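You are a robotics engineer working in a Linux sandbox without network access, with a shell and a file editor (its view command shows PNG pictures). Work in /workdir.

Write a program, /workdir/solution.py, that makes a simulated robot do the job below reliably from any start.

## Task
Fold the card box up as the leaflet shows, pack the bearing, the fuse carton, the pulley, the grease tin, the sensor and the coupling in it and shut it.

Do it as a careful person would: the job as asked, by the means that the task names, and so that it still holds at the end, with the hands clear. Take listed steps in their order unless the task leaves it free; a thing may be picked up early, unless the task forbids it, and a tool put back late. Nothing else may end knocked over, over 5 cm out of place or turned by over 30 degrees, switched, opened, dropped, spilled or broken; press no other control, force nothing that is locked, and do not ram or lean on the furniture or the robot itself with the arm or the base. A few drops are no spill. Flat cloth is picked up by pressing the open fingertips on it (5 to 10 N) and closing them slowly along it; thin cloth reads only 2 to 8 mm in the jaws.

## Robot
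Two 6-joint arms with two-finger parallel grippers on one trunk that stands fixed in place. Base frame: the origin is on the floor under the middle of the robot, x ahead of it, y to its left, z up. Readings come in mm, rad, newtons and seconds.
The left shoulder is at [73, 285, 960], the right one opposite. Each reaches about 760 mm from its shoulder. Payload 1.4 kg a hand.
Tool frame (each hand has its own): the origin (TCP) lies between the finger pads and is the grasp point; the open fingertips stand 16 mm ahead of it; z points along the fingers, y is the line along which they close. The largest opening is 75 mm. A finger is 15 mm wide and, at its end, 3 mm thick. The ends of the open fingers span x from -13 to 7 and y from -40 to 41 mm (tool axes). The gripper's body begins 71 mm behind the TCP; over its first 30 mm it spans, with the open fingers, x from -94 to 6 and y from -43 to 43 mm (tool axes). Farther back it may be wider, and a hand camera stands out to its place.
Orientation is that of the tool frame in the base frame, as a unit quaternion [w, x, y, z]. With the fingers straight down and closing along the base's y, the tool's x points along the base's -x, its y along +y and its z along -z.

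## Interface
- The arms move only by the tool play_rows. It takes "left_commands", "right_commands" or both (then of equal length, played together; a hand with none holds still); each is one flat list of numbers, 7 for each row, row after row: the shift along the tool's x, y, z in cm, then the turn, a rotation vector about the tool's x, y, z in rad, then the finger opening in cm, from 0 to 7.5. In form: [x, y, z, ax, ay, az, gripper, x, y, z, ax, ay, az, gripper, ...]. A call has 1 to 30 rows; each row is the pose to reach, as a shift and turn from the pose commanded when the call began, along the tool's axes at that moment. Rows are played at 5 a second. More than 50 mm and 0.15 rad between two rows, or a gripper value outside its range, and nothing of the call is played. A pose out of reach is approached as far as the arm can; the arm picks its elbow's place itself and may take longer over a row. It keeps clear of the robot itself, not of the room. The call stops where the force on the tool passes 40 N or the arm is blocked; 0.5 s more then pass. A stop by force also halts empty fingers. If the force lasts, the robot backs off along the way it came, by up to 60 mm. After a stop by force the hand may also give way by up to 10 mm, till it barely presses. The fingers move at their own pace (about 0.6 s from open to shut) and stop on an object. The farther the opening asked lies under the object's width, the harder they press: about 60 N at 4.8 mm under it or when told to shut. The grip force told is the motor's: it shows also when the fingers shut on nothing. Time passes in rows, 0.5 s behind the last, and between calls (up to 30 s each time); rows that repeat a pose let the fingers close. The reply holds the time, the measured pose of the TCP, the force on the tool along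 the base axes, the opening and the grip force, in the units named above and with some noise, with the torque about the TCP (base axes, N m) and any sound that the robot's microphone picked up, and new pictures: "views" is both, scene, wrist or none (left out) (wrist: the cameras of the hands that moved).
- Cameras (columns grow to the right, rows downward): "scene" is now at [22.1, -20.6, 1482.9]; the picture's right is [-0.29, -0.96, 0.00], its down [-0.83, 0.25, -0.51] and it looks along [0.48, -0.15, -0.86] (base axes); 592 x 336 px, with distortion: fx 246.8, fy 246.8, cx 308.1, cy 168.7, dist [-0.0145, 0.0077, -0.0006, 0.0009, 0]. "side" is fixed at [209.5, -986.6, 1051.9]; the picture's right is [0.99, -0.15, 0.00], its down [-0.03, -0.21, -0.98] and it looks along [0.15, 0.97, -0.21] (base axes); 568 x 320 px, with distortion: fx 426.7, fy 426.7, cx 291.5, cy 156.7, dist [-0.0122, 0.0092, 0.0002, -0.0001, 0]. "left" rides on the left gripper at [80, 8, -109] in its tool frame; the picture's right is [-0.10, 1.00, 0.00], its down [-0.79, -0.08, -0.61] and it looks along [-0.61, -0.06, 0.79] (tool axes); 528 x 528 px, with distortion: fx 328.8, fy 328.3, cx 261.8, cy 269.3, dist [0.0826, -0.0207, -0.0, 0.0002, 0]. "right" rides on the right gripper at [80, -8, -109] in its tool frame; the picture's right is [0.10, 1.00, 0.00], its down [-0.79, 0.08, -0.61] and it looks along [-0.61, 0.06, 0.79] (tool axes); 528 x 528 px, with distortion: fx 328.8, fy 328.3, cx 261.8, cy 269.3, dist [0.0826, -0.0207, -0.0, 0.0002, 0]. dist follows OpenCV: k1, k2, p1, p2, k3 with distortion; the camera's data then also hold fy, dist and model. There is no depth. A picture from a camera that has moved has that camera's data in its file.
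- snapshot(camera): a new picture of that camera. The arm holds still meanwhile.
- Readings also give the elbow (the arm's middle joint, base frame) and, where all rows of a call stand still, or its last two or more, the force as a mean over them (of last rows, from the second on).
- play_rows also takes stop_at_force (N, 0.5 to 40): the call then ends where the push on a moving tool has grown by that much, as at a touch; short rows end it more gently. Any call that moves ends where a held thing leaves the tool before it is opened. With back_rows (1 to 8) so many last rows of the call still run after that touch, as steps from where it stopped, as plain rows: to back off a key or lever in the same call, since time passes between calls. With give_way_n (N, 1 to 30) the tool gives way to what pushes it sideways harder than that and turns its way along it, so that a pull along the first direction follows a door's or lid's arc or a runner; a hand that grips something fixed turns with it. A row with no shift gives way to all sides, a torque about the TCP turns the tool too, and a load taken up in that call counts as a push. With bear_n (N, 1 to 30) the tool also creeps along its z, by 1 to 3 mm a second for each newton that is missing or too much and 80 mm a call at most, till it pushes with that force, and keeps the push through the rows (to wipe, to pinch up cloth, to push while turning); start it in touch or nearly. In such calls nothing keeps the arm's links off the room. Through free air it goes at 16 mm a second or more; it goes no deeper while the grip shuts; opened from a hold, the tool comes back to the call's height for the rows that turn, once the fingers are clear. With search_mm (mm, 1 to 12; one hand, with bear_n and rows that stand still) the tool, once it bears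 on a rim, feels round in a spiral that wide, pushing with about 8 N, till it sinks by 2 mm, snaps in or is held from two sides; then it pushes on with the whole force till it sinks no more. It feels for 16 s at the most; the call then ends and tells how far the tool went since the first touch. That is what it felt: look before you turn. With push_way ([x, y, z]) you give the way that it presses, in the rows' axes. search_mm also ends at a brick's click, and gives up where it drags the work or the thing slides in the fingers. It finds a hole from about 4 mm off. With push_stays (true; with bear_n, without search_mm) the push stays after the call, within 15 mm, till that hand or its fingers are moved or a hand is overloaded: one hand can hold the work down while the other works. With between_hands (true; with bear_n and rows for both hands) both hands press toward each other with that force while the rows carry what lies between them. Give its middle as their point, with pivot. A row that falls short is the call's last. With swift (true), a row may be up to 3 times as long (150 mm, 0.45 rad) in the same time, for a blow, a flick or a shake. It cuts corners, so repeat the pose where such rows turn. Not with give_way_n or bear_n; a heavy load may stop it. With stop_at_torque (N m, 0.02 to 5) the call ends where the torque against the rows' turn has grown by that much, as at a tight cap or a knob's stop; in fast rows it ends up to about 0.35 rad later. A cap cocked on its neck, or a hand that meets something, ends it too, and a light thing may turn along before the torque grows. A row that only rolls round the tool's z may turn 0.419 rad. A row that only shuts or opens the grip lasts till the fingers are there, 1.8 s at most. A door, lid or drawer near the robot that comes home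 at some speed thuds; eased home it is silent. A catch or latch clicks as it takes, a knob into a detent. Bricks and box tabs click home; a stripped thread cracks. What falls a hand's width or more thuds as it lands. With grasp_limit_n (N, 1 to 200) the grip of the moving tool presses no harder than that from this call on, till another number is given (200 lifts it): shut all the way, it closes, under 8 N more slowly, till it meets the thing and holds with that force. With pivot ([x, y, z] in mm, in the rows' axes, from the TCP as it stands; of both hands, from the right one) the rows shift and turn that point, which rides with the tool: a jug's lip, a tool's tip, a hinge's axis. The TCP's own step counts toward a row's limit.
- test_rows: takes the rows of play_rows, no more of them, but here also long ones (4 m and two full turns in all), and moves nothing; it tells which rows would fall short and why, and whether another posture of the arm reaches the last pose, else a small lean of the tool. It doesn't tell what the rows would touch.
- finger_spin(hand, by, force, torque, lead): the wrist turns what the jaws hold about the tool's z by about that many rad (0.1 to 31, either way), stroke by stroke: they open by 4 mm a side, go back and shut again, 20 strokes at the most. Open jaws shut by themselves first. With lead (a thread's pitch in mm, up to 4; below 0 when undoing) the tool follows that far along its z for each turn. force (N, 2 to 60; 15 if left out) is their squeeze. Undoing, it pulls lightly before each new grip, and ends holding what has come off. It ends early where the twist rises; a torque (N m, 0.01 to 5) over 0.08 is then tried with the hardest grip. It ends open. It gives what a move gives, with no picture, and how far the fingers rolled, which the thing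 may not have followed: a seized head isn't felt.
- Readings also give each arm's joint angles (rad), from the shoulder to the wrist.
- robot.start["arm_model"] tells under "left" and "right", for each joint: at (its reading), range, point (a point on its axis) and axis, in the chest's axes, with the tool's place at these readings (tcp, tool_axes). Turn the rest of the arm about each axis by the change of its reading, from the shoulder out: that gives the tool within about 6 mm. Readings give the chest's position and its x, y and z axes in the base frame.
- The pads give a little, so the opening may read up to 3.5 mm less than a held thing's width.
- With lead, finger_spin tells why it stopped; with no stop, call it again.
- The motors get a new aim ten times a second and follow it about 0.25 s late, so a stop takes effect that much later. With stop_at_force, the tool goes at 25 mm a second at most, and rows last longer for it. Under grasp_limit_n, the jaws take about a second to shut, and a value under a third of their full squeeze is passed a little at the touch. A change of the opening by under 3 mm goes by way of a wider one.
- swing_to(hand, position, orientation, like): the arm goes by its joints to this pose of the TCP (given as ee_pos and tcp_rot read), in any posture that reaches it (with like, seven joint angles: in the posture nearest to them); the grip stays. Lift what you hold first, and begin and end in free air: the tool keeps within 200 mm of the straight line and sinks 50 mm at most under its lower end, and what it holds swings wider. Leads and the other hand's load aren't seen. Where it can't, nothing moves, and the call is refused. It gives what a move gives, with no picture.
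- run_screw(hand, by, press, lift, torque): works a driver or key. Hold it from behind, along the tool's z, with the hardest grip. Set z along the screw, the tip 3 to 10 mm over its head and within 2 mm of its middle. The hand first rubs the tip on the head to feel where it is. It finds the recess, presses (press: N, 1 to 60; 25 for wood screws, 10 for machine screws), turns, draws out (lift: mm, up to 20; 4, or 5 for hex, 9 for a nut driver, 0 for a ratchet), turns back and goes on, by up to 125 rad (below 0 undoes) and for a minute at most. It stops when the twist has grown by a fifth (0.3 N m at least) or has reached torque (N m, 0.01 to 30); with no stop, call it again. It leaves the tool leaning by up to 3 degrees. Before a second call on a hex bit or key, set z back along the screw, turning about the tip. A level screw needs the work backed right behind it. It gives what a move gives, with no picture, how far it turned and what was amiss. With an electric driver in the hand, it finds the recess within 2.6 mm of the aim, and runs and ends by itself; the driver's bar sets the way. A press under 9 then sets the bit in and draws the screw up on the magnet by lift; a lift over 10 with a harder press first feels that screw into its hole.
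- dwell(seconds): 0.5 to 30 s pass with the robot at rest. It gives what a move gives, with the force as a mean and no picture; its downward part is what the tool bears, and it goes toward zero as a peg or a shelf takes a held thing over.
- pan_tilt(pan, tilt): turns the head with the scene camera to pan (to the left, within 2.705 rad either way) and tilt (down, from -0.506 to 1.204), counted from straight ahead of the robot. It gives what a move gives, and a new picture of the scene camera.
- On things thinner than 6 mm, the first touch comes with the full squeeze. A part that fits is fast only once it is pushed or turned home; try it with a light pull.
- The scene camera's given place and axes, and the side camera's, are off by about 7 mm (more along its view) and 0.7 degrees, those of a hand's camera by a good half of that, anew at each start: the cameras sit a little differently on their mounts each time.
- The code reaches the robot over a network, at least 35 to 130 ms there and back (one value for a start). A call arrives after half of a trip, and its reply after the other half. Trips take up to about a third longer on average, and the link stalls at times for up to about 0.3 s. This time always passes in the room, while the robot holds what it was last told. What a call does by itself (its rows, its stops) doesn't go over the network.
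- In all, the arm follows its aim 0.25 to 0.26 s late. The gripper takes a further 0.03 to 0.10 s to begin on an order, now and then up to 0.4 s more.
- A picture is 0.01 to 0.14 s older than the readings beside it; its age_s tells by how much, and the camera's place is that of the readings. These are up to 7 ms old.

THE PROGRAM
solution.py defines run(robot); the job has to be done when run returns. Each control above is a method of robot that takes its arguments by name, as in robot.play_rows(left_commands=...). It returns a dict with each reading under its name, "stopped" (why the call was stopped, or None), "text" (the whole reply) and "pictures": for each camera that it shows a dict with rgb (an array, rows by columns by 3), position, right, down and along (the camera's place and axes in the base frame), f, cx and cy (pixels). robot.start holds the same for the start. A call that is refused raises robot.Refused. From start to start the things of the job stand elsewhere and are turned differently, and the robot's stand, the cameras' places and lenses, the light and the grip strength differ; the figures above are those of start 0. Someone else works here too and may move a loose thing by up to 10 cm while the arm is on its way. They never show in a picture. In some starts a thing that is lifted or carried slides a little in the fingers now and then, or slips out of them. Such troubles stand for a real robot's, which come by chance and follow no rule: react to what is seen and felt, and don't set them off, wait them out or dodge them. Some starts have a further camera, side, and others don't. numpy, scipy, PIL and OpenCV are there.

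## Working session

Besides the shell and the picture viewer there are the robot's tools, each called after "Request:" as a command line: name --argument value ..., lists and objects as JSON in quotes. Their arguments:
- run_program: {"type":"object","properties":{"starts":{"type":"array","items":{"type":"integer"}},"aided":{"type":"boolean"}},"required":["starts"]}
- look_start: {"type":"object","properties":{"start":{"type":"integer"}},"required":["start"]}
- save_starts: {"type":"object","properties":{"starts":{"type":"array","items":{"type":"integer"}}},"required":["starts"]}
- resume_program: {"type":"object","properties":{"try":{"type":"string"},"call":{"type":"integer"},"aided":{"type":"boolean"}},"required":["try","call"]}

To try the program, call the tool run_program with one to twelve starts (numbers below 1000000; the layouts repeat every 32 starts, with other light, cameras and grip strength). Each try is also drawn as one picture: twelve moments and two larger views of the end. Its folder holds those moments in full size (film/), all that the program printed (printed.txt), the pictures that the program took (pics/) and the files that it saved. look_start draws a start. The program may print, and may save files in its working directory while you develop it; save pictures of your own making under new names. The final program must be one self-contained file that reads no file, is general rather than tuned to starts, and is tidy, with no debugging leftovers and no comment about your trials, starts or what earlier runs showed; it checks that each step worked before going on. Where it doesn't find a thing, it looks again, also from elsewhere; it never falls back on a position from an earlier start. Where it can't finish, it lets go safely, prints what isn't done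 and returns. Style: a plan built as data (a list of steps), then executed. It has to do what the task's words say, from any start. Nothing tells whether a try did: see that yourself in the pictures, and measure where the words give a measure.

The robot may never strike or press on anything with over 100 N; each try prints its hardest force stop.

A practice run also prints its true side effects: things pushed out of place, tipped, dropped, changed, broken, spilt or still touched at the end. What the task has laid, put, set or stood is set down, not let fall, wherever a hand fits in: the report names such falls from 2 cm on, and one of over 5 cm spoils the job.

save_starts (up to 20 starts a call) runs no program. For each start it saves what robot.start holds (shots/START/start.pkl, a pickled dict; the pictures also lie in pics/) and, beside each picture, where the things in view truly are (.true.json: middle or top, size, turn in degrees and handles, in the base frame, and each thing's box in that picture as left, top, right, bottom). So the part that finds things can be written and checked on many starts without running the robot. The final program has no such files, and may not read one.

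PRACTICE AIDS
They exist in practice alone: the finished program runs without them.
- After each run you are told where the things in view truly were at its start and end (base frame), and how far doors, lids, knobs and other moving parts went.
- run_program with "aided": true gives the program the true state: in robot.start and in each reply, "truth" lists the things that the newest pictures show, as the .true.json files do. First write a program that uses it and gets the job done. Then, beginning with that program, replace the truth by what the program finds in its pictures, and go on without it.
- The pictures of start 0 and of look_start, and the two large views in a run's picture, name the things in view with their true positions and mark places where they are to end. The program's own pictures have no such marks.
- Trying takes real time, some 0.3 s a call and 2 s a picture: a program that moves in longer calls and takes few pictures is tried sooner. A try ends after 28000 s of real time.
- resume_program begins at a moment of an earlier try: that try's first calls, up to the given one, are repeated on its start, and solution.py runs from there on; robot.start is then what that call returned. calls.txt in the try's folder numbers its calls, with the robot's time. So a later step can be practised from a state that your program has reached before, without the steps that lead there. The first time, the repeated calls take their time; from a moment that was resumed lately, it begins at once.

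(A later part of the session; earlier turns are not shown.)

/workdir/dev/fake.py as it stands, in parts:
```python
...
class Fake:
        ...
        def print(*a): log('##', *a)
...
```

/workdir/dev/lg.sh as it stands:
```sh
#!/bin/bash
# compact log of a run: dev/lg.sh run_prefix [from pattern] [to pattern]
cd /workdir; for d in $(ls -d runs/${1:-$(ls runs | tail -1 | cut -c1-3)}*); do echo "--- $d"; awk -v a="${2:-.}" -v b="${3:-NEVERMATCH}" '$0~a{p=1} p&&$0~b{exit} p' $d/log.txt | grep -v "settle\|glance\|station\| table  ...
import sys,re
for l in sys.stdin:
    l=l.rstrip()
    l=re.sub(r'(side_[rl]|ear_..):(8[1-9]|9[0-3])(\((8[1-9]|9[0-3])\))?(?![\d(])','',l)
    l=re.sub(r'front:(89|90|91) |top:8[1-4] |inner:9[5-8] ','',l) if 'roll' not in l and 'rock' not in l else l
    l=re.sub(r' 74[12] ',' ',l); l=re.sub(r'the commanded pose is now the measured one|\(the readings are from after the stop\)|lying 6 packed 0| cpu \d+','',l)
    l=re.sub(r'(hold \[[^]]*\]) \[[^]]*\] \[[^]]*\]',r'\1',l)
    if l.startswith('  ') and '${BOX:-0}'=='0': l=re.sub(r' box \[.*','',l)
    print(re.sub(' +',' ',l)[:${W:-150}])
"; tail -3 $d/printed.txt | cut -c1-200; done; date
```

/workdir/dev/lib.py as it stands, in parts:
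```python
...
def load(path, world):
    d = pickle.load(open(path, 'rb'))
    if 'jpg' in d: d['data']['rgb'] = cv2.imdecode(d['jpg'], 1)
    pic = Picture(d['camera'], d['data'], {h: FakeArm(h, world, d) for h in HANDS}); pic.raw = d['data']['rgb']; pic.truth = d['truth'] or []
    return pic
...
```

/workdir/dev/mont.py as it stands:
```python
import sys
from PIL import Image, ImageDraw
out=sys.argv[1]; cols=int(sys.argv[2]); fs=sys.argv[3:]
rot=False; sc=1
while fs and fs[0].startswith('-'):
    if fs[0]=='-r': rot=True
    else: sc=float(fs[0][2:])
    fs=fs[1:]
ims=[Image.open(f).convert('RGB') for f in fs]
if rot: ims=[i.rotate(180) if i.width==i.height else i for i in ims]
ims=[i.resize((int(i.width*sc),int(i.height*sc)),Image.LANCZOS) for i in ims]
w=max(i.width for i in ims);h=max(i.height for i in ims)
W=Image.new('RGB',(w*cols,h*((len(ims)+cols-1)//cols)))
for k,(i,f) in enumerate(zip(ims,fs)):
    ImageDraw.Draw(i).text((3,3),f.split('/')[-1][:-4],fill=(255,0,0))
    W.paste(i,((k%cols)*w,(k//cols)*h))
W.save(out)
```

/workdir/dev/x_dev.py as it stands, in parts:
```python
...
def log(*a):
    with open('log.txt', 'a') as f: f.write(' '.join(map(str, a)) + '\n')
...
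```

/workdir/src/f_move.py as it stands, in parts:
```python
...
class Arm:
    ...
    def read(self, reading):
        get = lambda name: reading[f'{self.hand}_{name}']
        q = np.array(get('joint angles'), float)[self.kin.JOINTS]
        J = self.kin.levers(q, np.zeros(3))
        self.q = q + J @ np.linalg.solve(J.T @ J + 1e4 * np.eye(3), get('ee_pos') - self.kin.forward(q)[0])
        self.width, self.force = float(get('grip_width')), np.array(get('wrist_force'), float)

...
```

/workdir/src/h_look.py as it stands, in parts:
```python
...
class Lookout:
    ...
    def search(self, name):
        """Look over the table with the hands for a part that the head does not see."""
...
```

```bash
cd /workdir; W=170 BOX=1 dev/lg.sh 075_start43 "crease the front" | cut -c1-175 | grep -v "lag " | tail -100
```

```text
--- runs/075_start43
== crease the front wall
> 315 left p [-98 0 86] z [20 0 -98] x [0 -100 0]
 318 pinched at [-98 -1 30] err [-1 -1 -1] felt [0 0 0] w 2.1 side_l:78 ear_fl:79 box [373 150 -98 0]
 319 slid at [-54 77 32] err [0 -1 0] felt [0 0 0] w 2.1 ear_fl:79 box [433 104 -106 0]
## crease the front wall: the box had to be slid to a better place
SURVEY 328 t 855 [446 105 -106] [12.5 1.2 0.2] ear_fl:76(79) ear_bl:80 top:-4(0) 
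== crease the front wall
> 328 right p [91 -42 84] z [1 0 -100] x [0 -100 0]
 333 pinched at [93 -45 19] err [2 -3 -1] felt [0 0 2] w 2.0 ear_fl:79 box [433 103 -105 0]
 334 tipping at [93 -50 27] err [2 -1 -2] felt [0 0 -3] w 2.2 front:15 ear_fl:79 box [429 104 761 -106 15]
 336 tipped at [90 -67 35] err [0 -3 -3] felt [0 0 -2] w 2.0 front:40 ear_fl:80 box [413 110 791 -106 40]
SURVEY 345 t 897 [444 107 -106] [11.3 0.9 -0.6] ear_fl:80(78) ear_bl:79(81) front:19(20) lid:-3 
== raise the front wall
> 345 right p [15 -157 65] z [-62 11 -78] x [79 9 -61] hold [-36 22 5] -20
 358 around at [4 -81 63] err [-11 5 7] felt [-2 2 -4] w 14.4 hold [-1 0 -1] inner:2 top:3 front:77 box [433 106 -105 0]
 359 grasp at [4 -81 62] err [-11 3 14] felt [-1 2 -3] w 2.0 hold [-1 0 -1] front:82 box [433 106 -105 0]
 360 curl at [4 -71 62] err [-11 8 6] felt [2 1 1] w 2.0 hold [-1 0 -1] inner:4 top:5 box [433 106 -105 0]
 361 curl at [4 -82 62] err [-11 9 9] felt [3 -3 2] w 2.0 hold [-1 1 -1] inner:15 top:13 front:79 box [433 106 -105 0]
 362 curl at [5 -105 51] err [-10 3 9] felt [2 -3 -3] w 2.1 hold [-1 1 -1] inner:49 top:14 front:51 ear_fl:80 box [433 105 -105 0]
 363 curl at [6 -120 30] err [-9 -2 5] felt [2 -2 -5] w 2.1 hold [-1 2 -1] inner:86 top:12 front:24 ear_fl:79 box [434 105 -105 0]
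 364 curl at [7 -121 21] err [-8 1 10] felt [1 0 -7] w 2.0 hold [-2 2 -1] top:11 front:16 ear_fl:79 box [434 105 -105 0]
 366 curl at [7 -111 43] err [-8 2 6] felt [1 0 1] w 2.0 hold [-1 2 -1] inner:71 top:4 front:40 ear_fl:79 box [435 105 -104 0]
 367 curl at [14 -88 101] err [-1 3 2] felt [0 0 0] w 26.5 hold [-1 2 -1] inner:58 front:40 ear_fl:79 box [435 104 -104 0]
SURVEY 377 t 984 [446 105 -105] [11.2 1.4 -0.7] ear_fl:76(79) front:36(40) top:30(2) inner:35(58) 
== roll the front wall over the ears
> 377 left p [12 -148 100] z [17 40 -90] x [98 -7 16] hold [36 22 5] -18
## roll the front wall over the ears: the box is not where it was
SURVEY 390 t 1014 [430 175 -106] [12.4 1.2 0.2] ear_fl:76(79) front:34(39) top:35(1) inner:31(58) 
== roll the front wall over the ears
> 390 left p [-96 0 86] z [16 0 -99] x [0 -100 0]
 393 pinched at [-97 0 31] err [-1 0 0] felt [0 0 0] w 2.1 side_l:80 ear_fl:79 front:39 inner:58 box [419 174 -105 0]
 394 slid at [-65 23 33] err [0 0 0] felt [0 0 -1] w 2.1 front:38 inner:58 box [434 142 -105 0]
## roll the front wall over the ears: the box had to be slid to a better place
SURVEY 403 t 1058 [446 144 -105] [12.2 2.3 -0.1] ear_fl:79(83) ear_bl:80 front:34(38) top:27(1) inner:38(58) 
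== roll the front wall over the ears
> 403 left p [-12 -149 99] z [0 41 -91] x [100 0 0] hold [36 22 5] -18
## roll the front wall over the ears: the box is not where it was
SURVEY 416 t 1088 [424 216 -107] [12.4 1.8 -0.5] ear_fl:79(83) ear_bl:79(81) front:33(38) top:30(1) inner:35(58) 
== roll the front wall over the ears
> 416 left p [-93 0 86] z [5 0 -100] x [0 -100 0]
 421 pinched at [-91 -6 27] err [2 -6 -4] felt [0 1 3] w 2.0 ear_bl:80 front:38 inner:58 box [412 212 -106 0]
 422 slid at [18 47 30] err [1 -5 -3] felt [0 1 1] w 2.0 ear_bl:80 front:37 inner:58 box [443 93 743 -99 1]
## roll the front wall over the ears: the box had to be slid to a better place
SURVEY 431 t 1134 [456 94 -99] [12.8 0.6 -0.4] ear_fl:80(83) ear_bl:81(80) front:35(37) top:14(1) inner:49(58) 
== roll the front wall over the ears
> 431 left p [-12 -149 100] z [0 41 -91] x [100 0 0] hold [36 22 5] -18
 441 roll at [-13 -153 47] err [-1 -4 -3] felt [0 0 2] w 53.8 hold [4 0 -3] inner:58 front:37 box [443 93 -99 0]
 442 roll at [-14 -145 51] err [-2 -5 -5] felt [-1 -2 6] w 53.8 hold [4 0 -3] inner:58 front:39 box [443 93 -99 0]
 443 roll at [-13 -109 60] err [-1 -5 -5] felt [-1 0 3] w 53.8 hold [4 0 -3] top:2 inner:64 front:68 box [443 93 -99 0]
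 444 roll at [-13 -84 57] err [-1 -1 -3] felt [0 2 -1] w 53.8 hold [5 1 -3] top:3 inner:67 front:87 box [443 93 -99 0]
 445 roll at [-13 -76 48] err [-1 -5 -6] felt [-1 1 -1] w 53.8 hold [5 1 -3] top:7 inner:84 front:90 box [443 93 -99 0]
 446 roll at [-14 -65 40] err [-2 -5 -7] felt [0 2 -4] w 44.8 hold [5 1 -3] top:9 inner:98 front:90 box [443 93 -99 0]
 447 roll at [-16 -60 31] err [-4 -1 -7] felt [-1 0 -2] w 41.9 hold [5 1 -3] inner:112 top:9 front:86 box [443 93 -99 0]
 448 roll at [-17 -60 25] err [-5 1 -5] felt [0 1 -4] w 34.4 hold [5 1 -3] inner:126 front:90 top:9 box [443 93 -99 0]
 449 roll at [-16 -64 22] err [-4 0 -1] felt [0 2 -3] w 26.7 hold [5 1 -3] inner:129 front:90 top:17 box [443 93 -99 0]
 !! 450 ['stopped in row 3 (left hand): the held thing left the tool; ']
 451 roll at [-15 -68 22] err [-3 -2 3] felt [0 2 0] w 24.1 hold [4 2 -3] inner:124 front:90 top:35 box [443 94 -99 0]
 452 rock -8 at [-16 -74 22] err [-4 -8 4] felt [0 2 -3] w 10.5 hold [4 2 -3] inner:124 front:91 top:55 box [443 94 -99 0]
 453 rock -14 at [-20 -66 29] err [-8 0 11] felt [1 1 -4] w 11.1 hold [5 7 0] inner:122 front:91 top:58 back:3 box [450 93 745 -101 3]
 454 rock -20 at [-19 -65 33] err [-7 1 14] felt [2 1 -5] w 13.4 hold [4 8 1] inner:120 front:91 top:59 back:4 box [450 93 747 -101 4]
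 455 rock -26 at [-18 -65 38] err [-6 1 20] felt [2 1 -6] w 15.5 hold [4 8 3] inner:120 front:91 top:60 back:7 box [451 93 750 -101 6]
 456 rock 0 at [-18 -63 21] err [-6 3 3] felt [1 1 -5] w 8.5 hold [5 8 -3] inner:121 front:90 top:58 box [451 92 -101 0]
 457 rock -14 at [-18 -65 24] err [-6 1 6] felt [1 1 -1] w 11.8 hold [5 8 -2] inner:120 front:91 top:60 back:2 box [451 92 743 -101 1]
 458 rock -22 at [-18 -63 36] err [-6 3 17] felt [2 1 -5] w 13.4 hold [5 9 3] inner:118 front:91 top:62 back:6 box [452 92 750 -101 6]
 459 rock -28 at [-18 -62 39] err [-6 4 20] felt [2 1 -5] w 16.0 hold [4 10 4] inner:117 front:91 top:63 back:8 box [453 91 751 -102 7]
SURVEY 470 t 1214 [463 90 -101] [12.1 0.2 -0.1] ear_bl:81(80) front:48(52) top:53(34) inner:58(72) 
== roll the front wall over the ears
> 470 left p [-12 -111 96] z [62 32 -72] x [-79 25 -56] hold [54 22 4] -18
## roll the front wall over the ears: the box is not where it was
SURVEY 483 t 1259 [451 141 -102] [12.8 -0.2 -0.2] ear_fl:80(85) ear_bl:80 front:51(52) top:30(34) inner:79(72) 
== roll the front wall over the ears
> 483 right p [12 -108 98] z [-62 32 -72] x [79 25 -56] hold [-36 44 5] -18
 491 roll at [10 -110 54] err [-2 -2 7] felt [-1 0 -1] w 54.0 hold [1 2 0] top:34 inner:72 ear_bl:80 front:52 box [438 141 -102 0]
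 492 roll at [12 -101 52] err [0 0 4] felt [0 0 0] w 53.9 hold [1 2 0] top:34 inner:72 ear_bl:80 front:52 box [438 141 -102 0]
 493 roll at [12 -84 52] err [0 5 7] felt [1 0 1] w 54.0 hold [1 2 0] inner:75 top:35 ear_bl:80 front:59 box [438 141 -102 0]
 494 roll at [16 -72 39] err [4 5 3] felt [0 1 0] w 54.0 hold [0 2 0] inner:72 top:34 front:60 ear_bl:80 box [438 141 -102 0]
 495 roll at [19 -73 27] err [7 -3 -3] felt [0 2 -3] w 54.0 hold [0 2 0] inner:72 front:52 top:34 ear_bl:80 box [438 141 -102 0]
 496 roll at [29 -67 20] err [17 -7 -27] felt [5 -1 4] w 47.9 hold [1 2 0] front:55 inner:100 ear_bl:80 top:8 box [440 139 -101 0]
 497 roll at [29 -70 15] err [17 -12 -22] felt [2 2 -2] w 47.6 hold [1 3 0] front:54 inner:103 ear_bl:80 top:14 box [440 139 -101 0]
 498 roll at [30 -71 13] err [18 -10 -17] felt [0 2 -4] w 47.5 hold [1 3 0] front:56 inner:103 ear_bl:80 top:16 box [440 139 -101 0]
 499 roll at [29 -71 13] err [17 -7 -11] felt [-2 3 -4] w 47.5 hold [1 3 0] front:60 inner:103 ear_bl:80 top:17 box [440 139 -101 0]
 500 roll at [28 -68 11] err [16 -2 -7] felt [-2 2 1] w 47.5 hold [1 3 0] front:74 inner:103 ear_bl:80 top:18 box [440 139 -101 0]
 501 rock -8 at [26 -70 12] err [14 -4 -7] felt [-3 1 -5] w 47.5 hold [0 2 0] front:74 inner:103 ear_bl:80 top:18 box [439 140 -102 0]
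 502 rock -14 at [26 -71 11] err [14 -5 -8] felt [0 1 -1] w 47.5 hold [0 2 0] front:76 inner:103 ear_bl:80 top:20 box [439 140 -102 0]
 503 rock -20 at [24 -69 18] err [12 -3 -1] felt [-1 2 0] w 47.5 hold [-1 3 1] front:78 inner:104 ear_bl:80 top:19 back:3 box [440 141 745 -102 3]
 504 rock -26 at [24 -67 28] err [12 -1 9] felt [-2 2 0] w 47.3 hold [-1 4 3] front:79 inner:105 ear_bl:80 top:18 back:7 box [441 142 751 -102 7]
 505 rock 0 at [23 -69 13] err [11 -3 -6] felt [-2 1 -5] w 47.5 hold [-2 4 0] front:68 inner:102 ear_bl:80 top:17 box [441 142 -102 0]
 506 rock -14 at [23 -71 11] err [11 -5 -7] felt [1 1 -1] w 47.5 hold [-2 4 0] front:76 inner:103 ear_bl:80 top:20 box [441 142 -102 0]
 507 rock -22 at [22 -68 21] err [10 -2 3] felt [-1 2 -1] w 47.3 hold [-2 5 2] front:79 inner:104 ear_bl:80 top:19 back:4 box [441 143 747 -102 4]
 508 rock -28 at [22 -66 30] err [10 0 12] felt [-2 2 -1] w 47.5 hold [-2 5 4] front:80 inner:105 ear_bl:80 top:18 back:8 box [442 143 752 -102 8]
FAILED the box is not to be seen on the table
FAILED the box is not to be seen on the table 518 1332.7
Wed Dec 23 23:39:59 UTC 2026
```

```bash
cd /workdir; for d in runs/07[35]_*; do grep -h -B8 -A12 " around at" $d/log.txt | awk -v d=${d:5} '/^> /{z=$3" "$9" "$10" "$11} / around at/{a=$0; sub(/.* around /,"",a); sub(/ w .*/,"",a)} / grasp at/{g=$6} /^SURVEY/&&a{match($0,/front:[^ ]*( top:[^ ]*)?( inner:[^ ]*)?/); print d,z,a,"g",g,substr($0,RSTART,RLENGTH); a=""}'; done; for d in runs/07[35]_*; do echo "${d:5} $(grep -o 'rock -*[0-9]* at\|heard: .\{0,25\}\|^== roll\|flap does not' $d/log.txt | sed 's/rock //; s/ at//; s/== //' | tr '\n' ' ' | cut -c1-170)"; done
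```

```text
073_start1 left [62 11 -78] at [2 -83 55] err [2 3 -1] felt [0 1 -1] g 54] front:37(37) top:45(58) inner:18(1)
073_start2 left [62 11 -78] at [-12 -82 58] err [3 4 2] felt [1 3 -4] g 57] front:42(42) top:40(52) inner:15(1)
073_start3 left [50 12 -86] at [1 -80 55] err [1 6 0] felt [1 4 -6] g 55] front:35(35) top:30(64) inner:44(2)
075_start32 left [62 11 -78] at [-14 -83 54] err [1 3 -2] felt [0 2 -1] g 53] front:42(42) top:39(52) inner:17(1)
075_start37 left [62 11 -78] at [-12 -78 55] err [3 8 0] felt [2 3 -6] g 55] front:44(44) top:29(52) inner:29(2)
075_start39 right [-62 11 -78] at [11 -77 62] err [-4 8 6] felt [-2 3 -5] g 60] front:44(45) top:31(30) inner:27(28)
075_start41 right [-62 11 -78] at [7 -87 57] err [-8 -1 1] felt [0 2 -1] g 57] front:39(40) top:28(55) inner:35(1)
075_start43 right [-62 11 -78] at [4 -81 63] err [-11 5 7] felt [-2 2 -4] g 62] front:36(40) top:30(2) inner:35(58)
075_start45 left [62 11 -78] at [-12 -82 56] err [3 3 0] felt [0 2 -1] g 56] front:39(40) top:40(54) inner:19(1)
075_start49 left [62 11 -78] at [-14 -83 55] err [1 3 -1] felt [3 3 -7] g 55] front:39(40) top:42(59) inner:23(2)
075_start52 left [62 11 -78] at [-11 -84 56] err [4 2 0] felt [0 2 0] g 56] front:40(40) top:40(55) inner:20(1)
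075_start58 right [-62 11 -78] at [10 -78 60] err [-5 8 5] felt [-1 2 -2] g 59] front:34(34) top:47(61) inner:21(2)
073_start1 
073_start11 
073_start2 roll -8 heard: click, click'] -14 
073_start3 roll roll roll flap does not roll -8 heard: click, click'] -14 
073_start7 
073_start9 
075_start32 roll roll -8 -14 heard: click, click'] -20 
075_start36 
075_start37 roll -8 -14 heard: click, click'] -20 
075_start39 roll -8 heard: click, click'] -14 
075_start41 roll -8 -14 heard: click, click'] -20 
075_start43 roll roll roll roll roll -8 -14 -20 -26 0 -14 -22 -28 roll roll -8 -14 -20 -26 0 -14 -22 -28 
075_start45 roll roll -8 heard: click, click'] -14 
075_start49 roll roll roll roll roll roll 
075_start50 
075_start52 roll -8 -14 heard: click, click'] -20 
075_start53 
075_start58 roll -8 -14 heard: click, click'] -20 
```

```bash
cd /workdir; python3 - <<'E'
import glob,re,numpy as np
for d in sorted(glob.glob('runs/07[35]_*')):
    L=open(d+'/log.txt').read().split('\n'); last=None
    for i,l in enumerate(L):
        if l.startswith('SURVEY'):
            n=l.split()[1]; p=np.array(re.search(r'\[(.*?)\]',l)[1].split(),float)
            if pend if 'pend' in dir() else 0:
                print(d[5:],pend,'from',ln,last,'by',p-last); pend=None
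            last,ln=p,n
        if 'is not where it was' in l: pend=l[3:30]+' | '+' '.join(x.split()[2] for x in L[i-6:i] if 'glance' in x)
E
```

```text
073_start2 bend the tuck: the box is n | right from 619 [407.  90.  12.] by [-16.  47. -13.]
073_start2 bend the tuck: the box is n | right from 632 [391. 137.  -1.] by [-21.  63.   2.]
073_start3 fold the back left ear in:  | right from 342 [423.  93. -75.] by [-7. 41. -7.]
073_start3 fold the back left ear in:  | right from 355 [416. 134. -82.] by [-10.  56. -10.]
073_start3 fold the back left ear in:  | right from 368 [406. 190. -92.] by [-20.  51.  -5.]
073_start3 fold the back left ear in:  | right from 395 [420. 137. -89.] by [-10.  58.  -9.]
073_start7 fold the back left ear in:  | right from 250 [382. 125. -88.] by [-17.  59.  -9.]
075_start36 fold the back left ear in:  | right from 239 [410. 134. -76.] by [-15.  57. -10.]
075_start36 fold the back left ear in:  | right from 251 [395. 191. -86.] by [-15.  61. -10.]
075_start36 fold the back left ear in:  | right from 277 [423. 174. -89.] by [-12.  61. -10.]
075_start37 fold the front left ear in: | right from 227 [394.  91. -99.] by [-29.  54.   3.]
075_start37 fold the back left ear in:  | right from 275 [395.  56. -86.] by [-11.  59. -10.]
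075_start39 fold the front left ear in: | right from 218 [431. 103. -88.] by [-20.  57.   0.]
075_start39 bend the tuck: the box is n | right from 542 [435.  98.  16.] by [-24.  55.   5.]
075_start41 bend the tuck: the box is n | right from 429 [430.  92.  15.] by [-21.  52.   4.]
075_start43 fold the back left ear in:  | right from 280 [395.  91. -90.] by [-10.  58. -10.]
075_start43 roll the front wall over th | right from 377 [ 446.  105. -105.] by [-16.  70.  -1.]
075_start43 roll the front wall over th | right from 403 [ 446.  144. -105.] by [-22.  72.  -2.]
075_start43 roll the front wall over th | right from 470 [ 463.   90. -101.] by [-12.  51.  -1.]
075_start45 fold the back left ear in:  | right from 238 [424.  47. -86.] by [-10.  58.  -9.]
075_start49 lift the left side: the box | right from 123 [370. 187. -75.] by [-24.  62.  -9.]
075_start49 fold the front left ear in: | right from 277 [398. 186. -69.] by [-16.  48.  -4.]
075_start58 bend the tuck: the box is n | right from 442 [444. 101.  14.] by [-15.  51.  -9.]
075_start58 bend the tuck: the box is n | right from 454 [429. 152.   5.] by [-14.  51. -14.]
```

```bash
cd /workdir; for s in 37 52; do W=200 BOX=1 dev/lg.sh 075_start$s "== pack the bearing" | head -24 | cut -c1-200; head -1 runs/075_start$s/log.txt | cut -c1-330; ls runs/075_start$s/p*.pkl | tail -75 | head -28 | sed 's/.*\///' | tr '\n' ' '; done
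```

```text
--- runs/075_start37
== pack the bearing
> 546 left p [0 -74 86] z [0 2 -100] x [-100 0 0]
 551 pinched at [1 -77 34] err [1 -4 2] felt [0 0 -2] w 8.8 top:88 inner:92 box [407 91 8 0]
 552 slid at [-9 -115 34] err [2 1 2] felt [0 -1 -2] w 8.8 top:88 inner:92 box [394 50 15 1]
## pack the bearing: the box had to be slid to a better place
SURVEY 555 t 1388 [401 51 16] [ 6.1 0.7 -0.5] top:63 inner:100 back:39 wing_r:96(95) wing_l:94(95) tuck:66(68) 
== pack the bearing
## pack the bearing: the bearing is not where it should be
SURVEY 561 t 1407 [401 51 16] [ 6. 0.7 -0.5] top:63 inner:101 back:39 wing_r:96(95) wing_l:94(95) tuck:66(68) lying 5 packed 0
== pack the bearing
## pack the bearing: the bearing is not to be found
SURVEY 595 t 1481 [401 51 15] [ 6. 0.5 -0.5] top:64 inner:101 back:39 wing_r:96(95) wing_l:94(95) tuck:66(68) lying 5 packed 0
== pack the bearing
## pack the bearing: the bearing is not to be found
SURVEY 629 t 1552 [401 51 16] [ 6.1 0.6 -0.5] top:64 inner:101 back:39 wing_r:95(95) wing_l:94(95) tuck:66(68) lying 5 packed 0
== pack the bearing
## pack the bearing: the bearing is not to be found
SURVEY 663 t 1623 [401 50 16] [ 6.3 0.5 -0.5] top:64 inner:102 back:39 wing_r:95(95) wing_l:94(95) tuck:66(68) lying 5 packed 0
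== pack the bearing
## pack the bearing: the bearing is not to be found
SURVEY 697 t 1695 [401 51 15] [ 6.3 0.6 -0.5] top:64 inner:102 back:39 wing_r:95(95) wing_l:94(95) tuck:66(68) lying 5 packed 0
== pack the bearing
## pack the bearing: the bearing is not to be found
calibrated 43 70.7 {'bearing': '[698 -242 744]', 'fuse carton': '[620 -195 744]', 'pulley': '[655 -310 744]', 'grease tin': '[578 -262 744]', 'sensor': '[615 -380 744]', 'coupling': '[538 -332 744]'} Sighting(score=1.1144919395446777, foot=array([ 617.5, -286.2,  740. ]), yaw=np.float64(148.0))
p590_right.pkl p593_right.pkl p595_scene.pkl p597_right.pkl p600_right.pkl p603_right.pkl p606_right.pkl p609_right.pkl p612_right.pkl p615_right.pkl p618_left.pkl p621_left.pkl p624_right.pkl p627_right.pkl p629_scene.pkl p631_right.pkl p634_right.pkl p637_right.pkl p640_right.pkl p643_right.pkl p646_right.pkl p649_right.pkl p652_left.pkl p655_left.pkl p658_right.pkl p661_right.pkl p663_scene.pkl p665_right.pkl --- runs/075_start52
== pack the bearing
> 502 left p [0 -73 86] z [0 1 -100] x [-100 0 0]
 507 pinched at [-4 -72 36] err [-4 1 5] felt [0 0 0] w 8.6 box [405 90 8 0]
 508 slid at [-84 -46 36] err [-3 1 3] felt [0 0 -1] w 8.6 box [376 88 -37 0]
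## pack the bearing: the box had to be slid to a better place
SURVEY 511 t 1274 [383 91 -37] [6.8 2.6 0.3] ear_fr:101 front:88 top:66 inner:70 back:35 lid:4(3) wing_r:95 wing_l:95(95) tuck:65(67) 
== pack the bearing
 514 rim right at [278 -126 4] err [-4 -1 0] z [0 0 -100] w 2.4
 516 tray right at [203 -241 4] err [-3 -3 0] z [0 0 -100] w 2.4
SURVEY 519 t 1302 [383 91 -37] [6.8 2.6 0.3] ear_fr:101 front:88 top:66 inner:70 back:35 lid:4(3) wing_r:95 wing_l:95(95) tuck:65(67) 
== pack the bearing
 526 took right at [400 -134 10] err [-1 2 -1] z [38 28 -88] w 41.0
 lag left [-3 -1 0] 3 0.01 [-9 -6 6 4 -2 -9] [0 0 0] 0
 lag right [-160 158 4] 225 0.56 [398 -40 60 -31 -113 -123] [-1 0 0] 22
 !! 528 ['stopped in row 13 (right hand): the held thing left the tool; ']
## pack the bearing: stopped in row 13 (right hand): the held thing left the tool; 
SURVEY 531 t 1334 [383 91 -37] [6.9 2.7 0.2] ear_fr:101 front:87 top:66 inner:70 back:35 lid:4 wing_r:95 wing_l:94(95) tuck:65(67) lying 5 packed 0
== pack the bearing
## pack the bearing: the bearing is not to be found
SURVEY 565 t 1404 [383 91 -37] [7. 2.6 0.3] ear_fr:101 front:86 top:66 inner:70 back:35 lid:4 wing_r:95 wing_l:94(95) tuck:66(67) lying 5 packed 0
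== pack the bearing
## pack the bearing: the bearing is not to be found
SURVEY 599 t 1474 [383 91 -37] [6.9 2.6 0.3] ear_fr:101 front:85 top:66 inner:70 back:34 lid:4 wing_r:95 wing_l:93(95) tuck:66(67) lying 5 packed 0
calibrated 43 62.8 {'bearing': '[740 -215 744]', 'fuse carton': '[735 -125 744]', 'pulley': '[660 -220 744]', 'grease tin': '[655 -128 744]', 'sensor': '[580 -225 744]', 'coupling': '[575 -132 744]'} Sighting(score=1.1046619415283203, foot=array([ 662.5, -173.8,  740. ]), yaw=np.float64(94.0))
p480_right.pkl p485_right.pkl p488_left.pkl p496_scene.pkl p498_left.pkl p501_right.pkl p506_left.pkl p511_scene.pkl p519_scene.pkl p521_right.pkl p531_scene.pkl p533_right.pkl p536_right.pkl p539_right.pkl p542_right.pkl p545_right.pkl p548_right.pkl p551_right.pkl p554_left.pkl p557_left.pkl p560_right.pkl p563_right.pkl p565_scene.pkl p567_right.pkl p570_right.pkl p573_right.pkl p576_right.pkl p579_right.pkl 
```

```bash
cd /workdir; ls runs/075_start37/p5[5-6]*.pkl | tr '\n' ' '; python3 dev/mont.py /tmp/a.png 3 $(ls runs/075_start37/pics/55[5-9]* runs/075_start37/pics/56[1-4]* runs/075_start52/pics/52[1]* runs/075_start52/pics/53[1-6]* 2>/dev/null| grep png | head -9) 2>&1 | tail -1; ls runs/075_start37/pics | head -3; ls runs/075_start37/pics | wc -l
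cat > dev/pk2.py <<'E'
import sys,pickle,cv2,numpy as np
out,cols=sys.argv[1],int(sys.argv[2]); ims=[]
for f in sys.argv[3:]:
    d=pickle.load(open(f,'rb')); im=cv2.imdecode(d['jpg'],1)[...,::-1]
    if d['camera']=='scene': im=cv2.resize(im[30:294,230:494],(528,528),interpolation=cv2.INTER_CUBIC)
    im=np.ascontiguousarray(im); cv2.putText(im,f[5:-4],(3,14),0,.5,(0,0,255),1); ims.append(im)
    print(f,[(t['centre'],t.get('tilt')) for t in d['truth'] if t['name']=='bearing'])
while len(ims)%cols: ims.append(0*ims[0])
cv2.imwrite(out,np.vstack([np.hstack(ims[i:i+cols]) for i in range(0,len(ims),cols)]))
E
python3 dev/pk2.py /tmp/a.png 3 runs/075_start37/p55[5-9]*.pkl runs/075_start37/p561*.pkl runs/075_start52/p521* runs/075_start52/p531* runs/075_start52/p536*
```

```text
runs/075_start37/p550_left.pkl runs/075_start37/p555_scene.pkl runs/075_start37/p557_right.pkl runs/075_start37/p559_right.pkl runs/075_start37/p561_scene.pkl runs/075_start37/p563_right.pkl runs/075_start37/p566_right.pkl runs/075_start37/p569_right.pkl 000_left.json
000_left.png
000_right.json
464
runs/075_start37/p555_scene.pkl [([693.0, -235.0, 752.0], 0)]
runs/075_start37/p557_right.pkl [([673.0, -220.0, 752.0], 0)]
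runs/075_start37/p559_right.pkl [([668.0, -217.0, 752.0], 0)]
runs/075_start37/p561_scene.pkl [([668.0, -217.0, 752.0], 0)]
runs/075_start52/p521_right.pkl [([610.0, -264.0, 752.0], 0)]
runs/075_start52/p531_scene.pkl [([576.0, -156.0, 762.0], 33)]
runs/075_start52/p536_right.pkl [([576.0, -156.0, 762.0], 33)]
```

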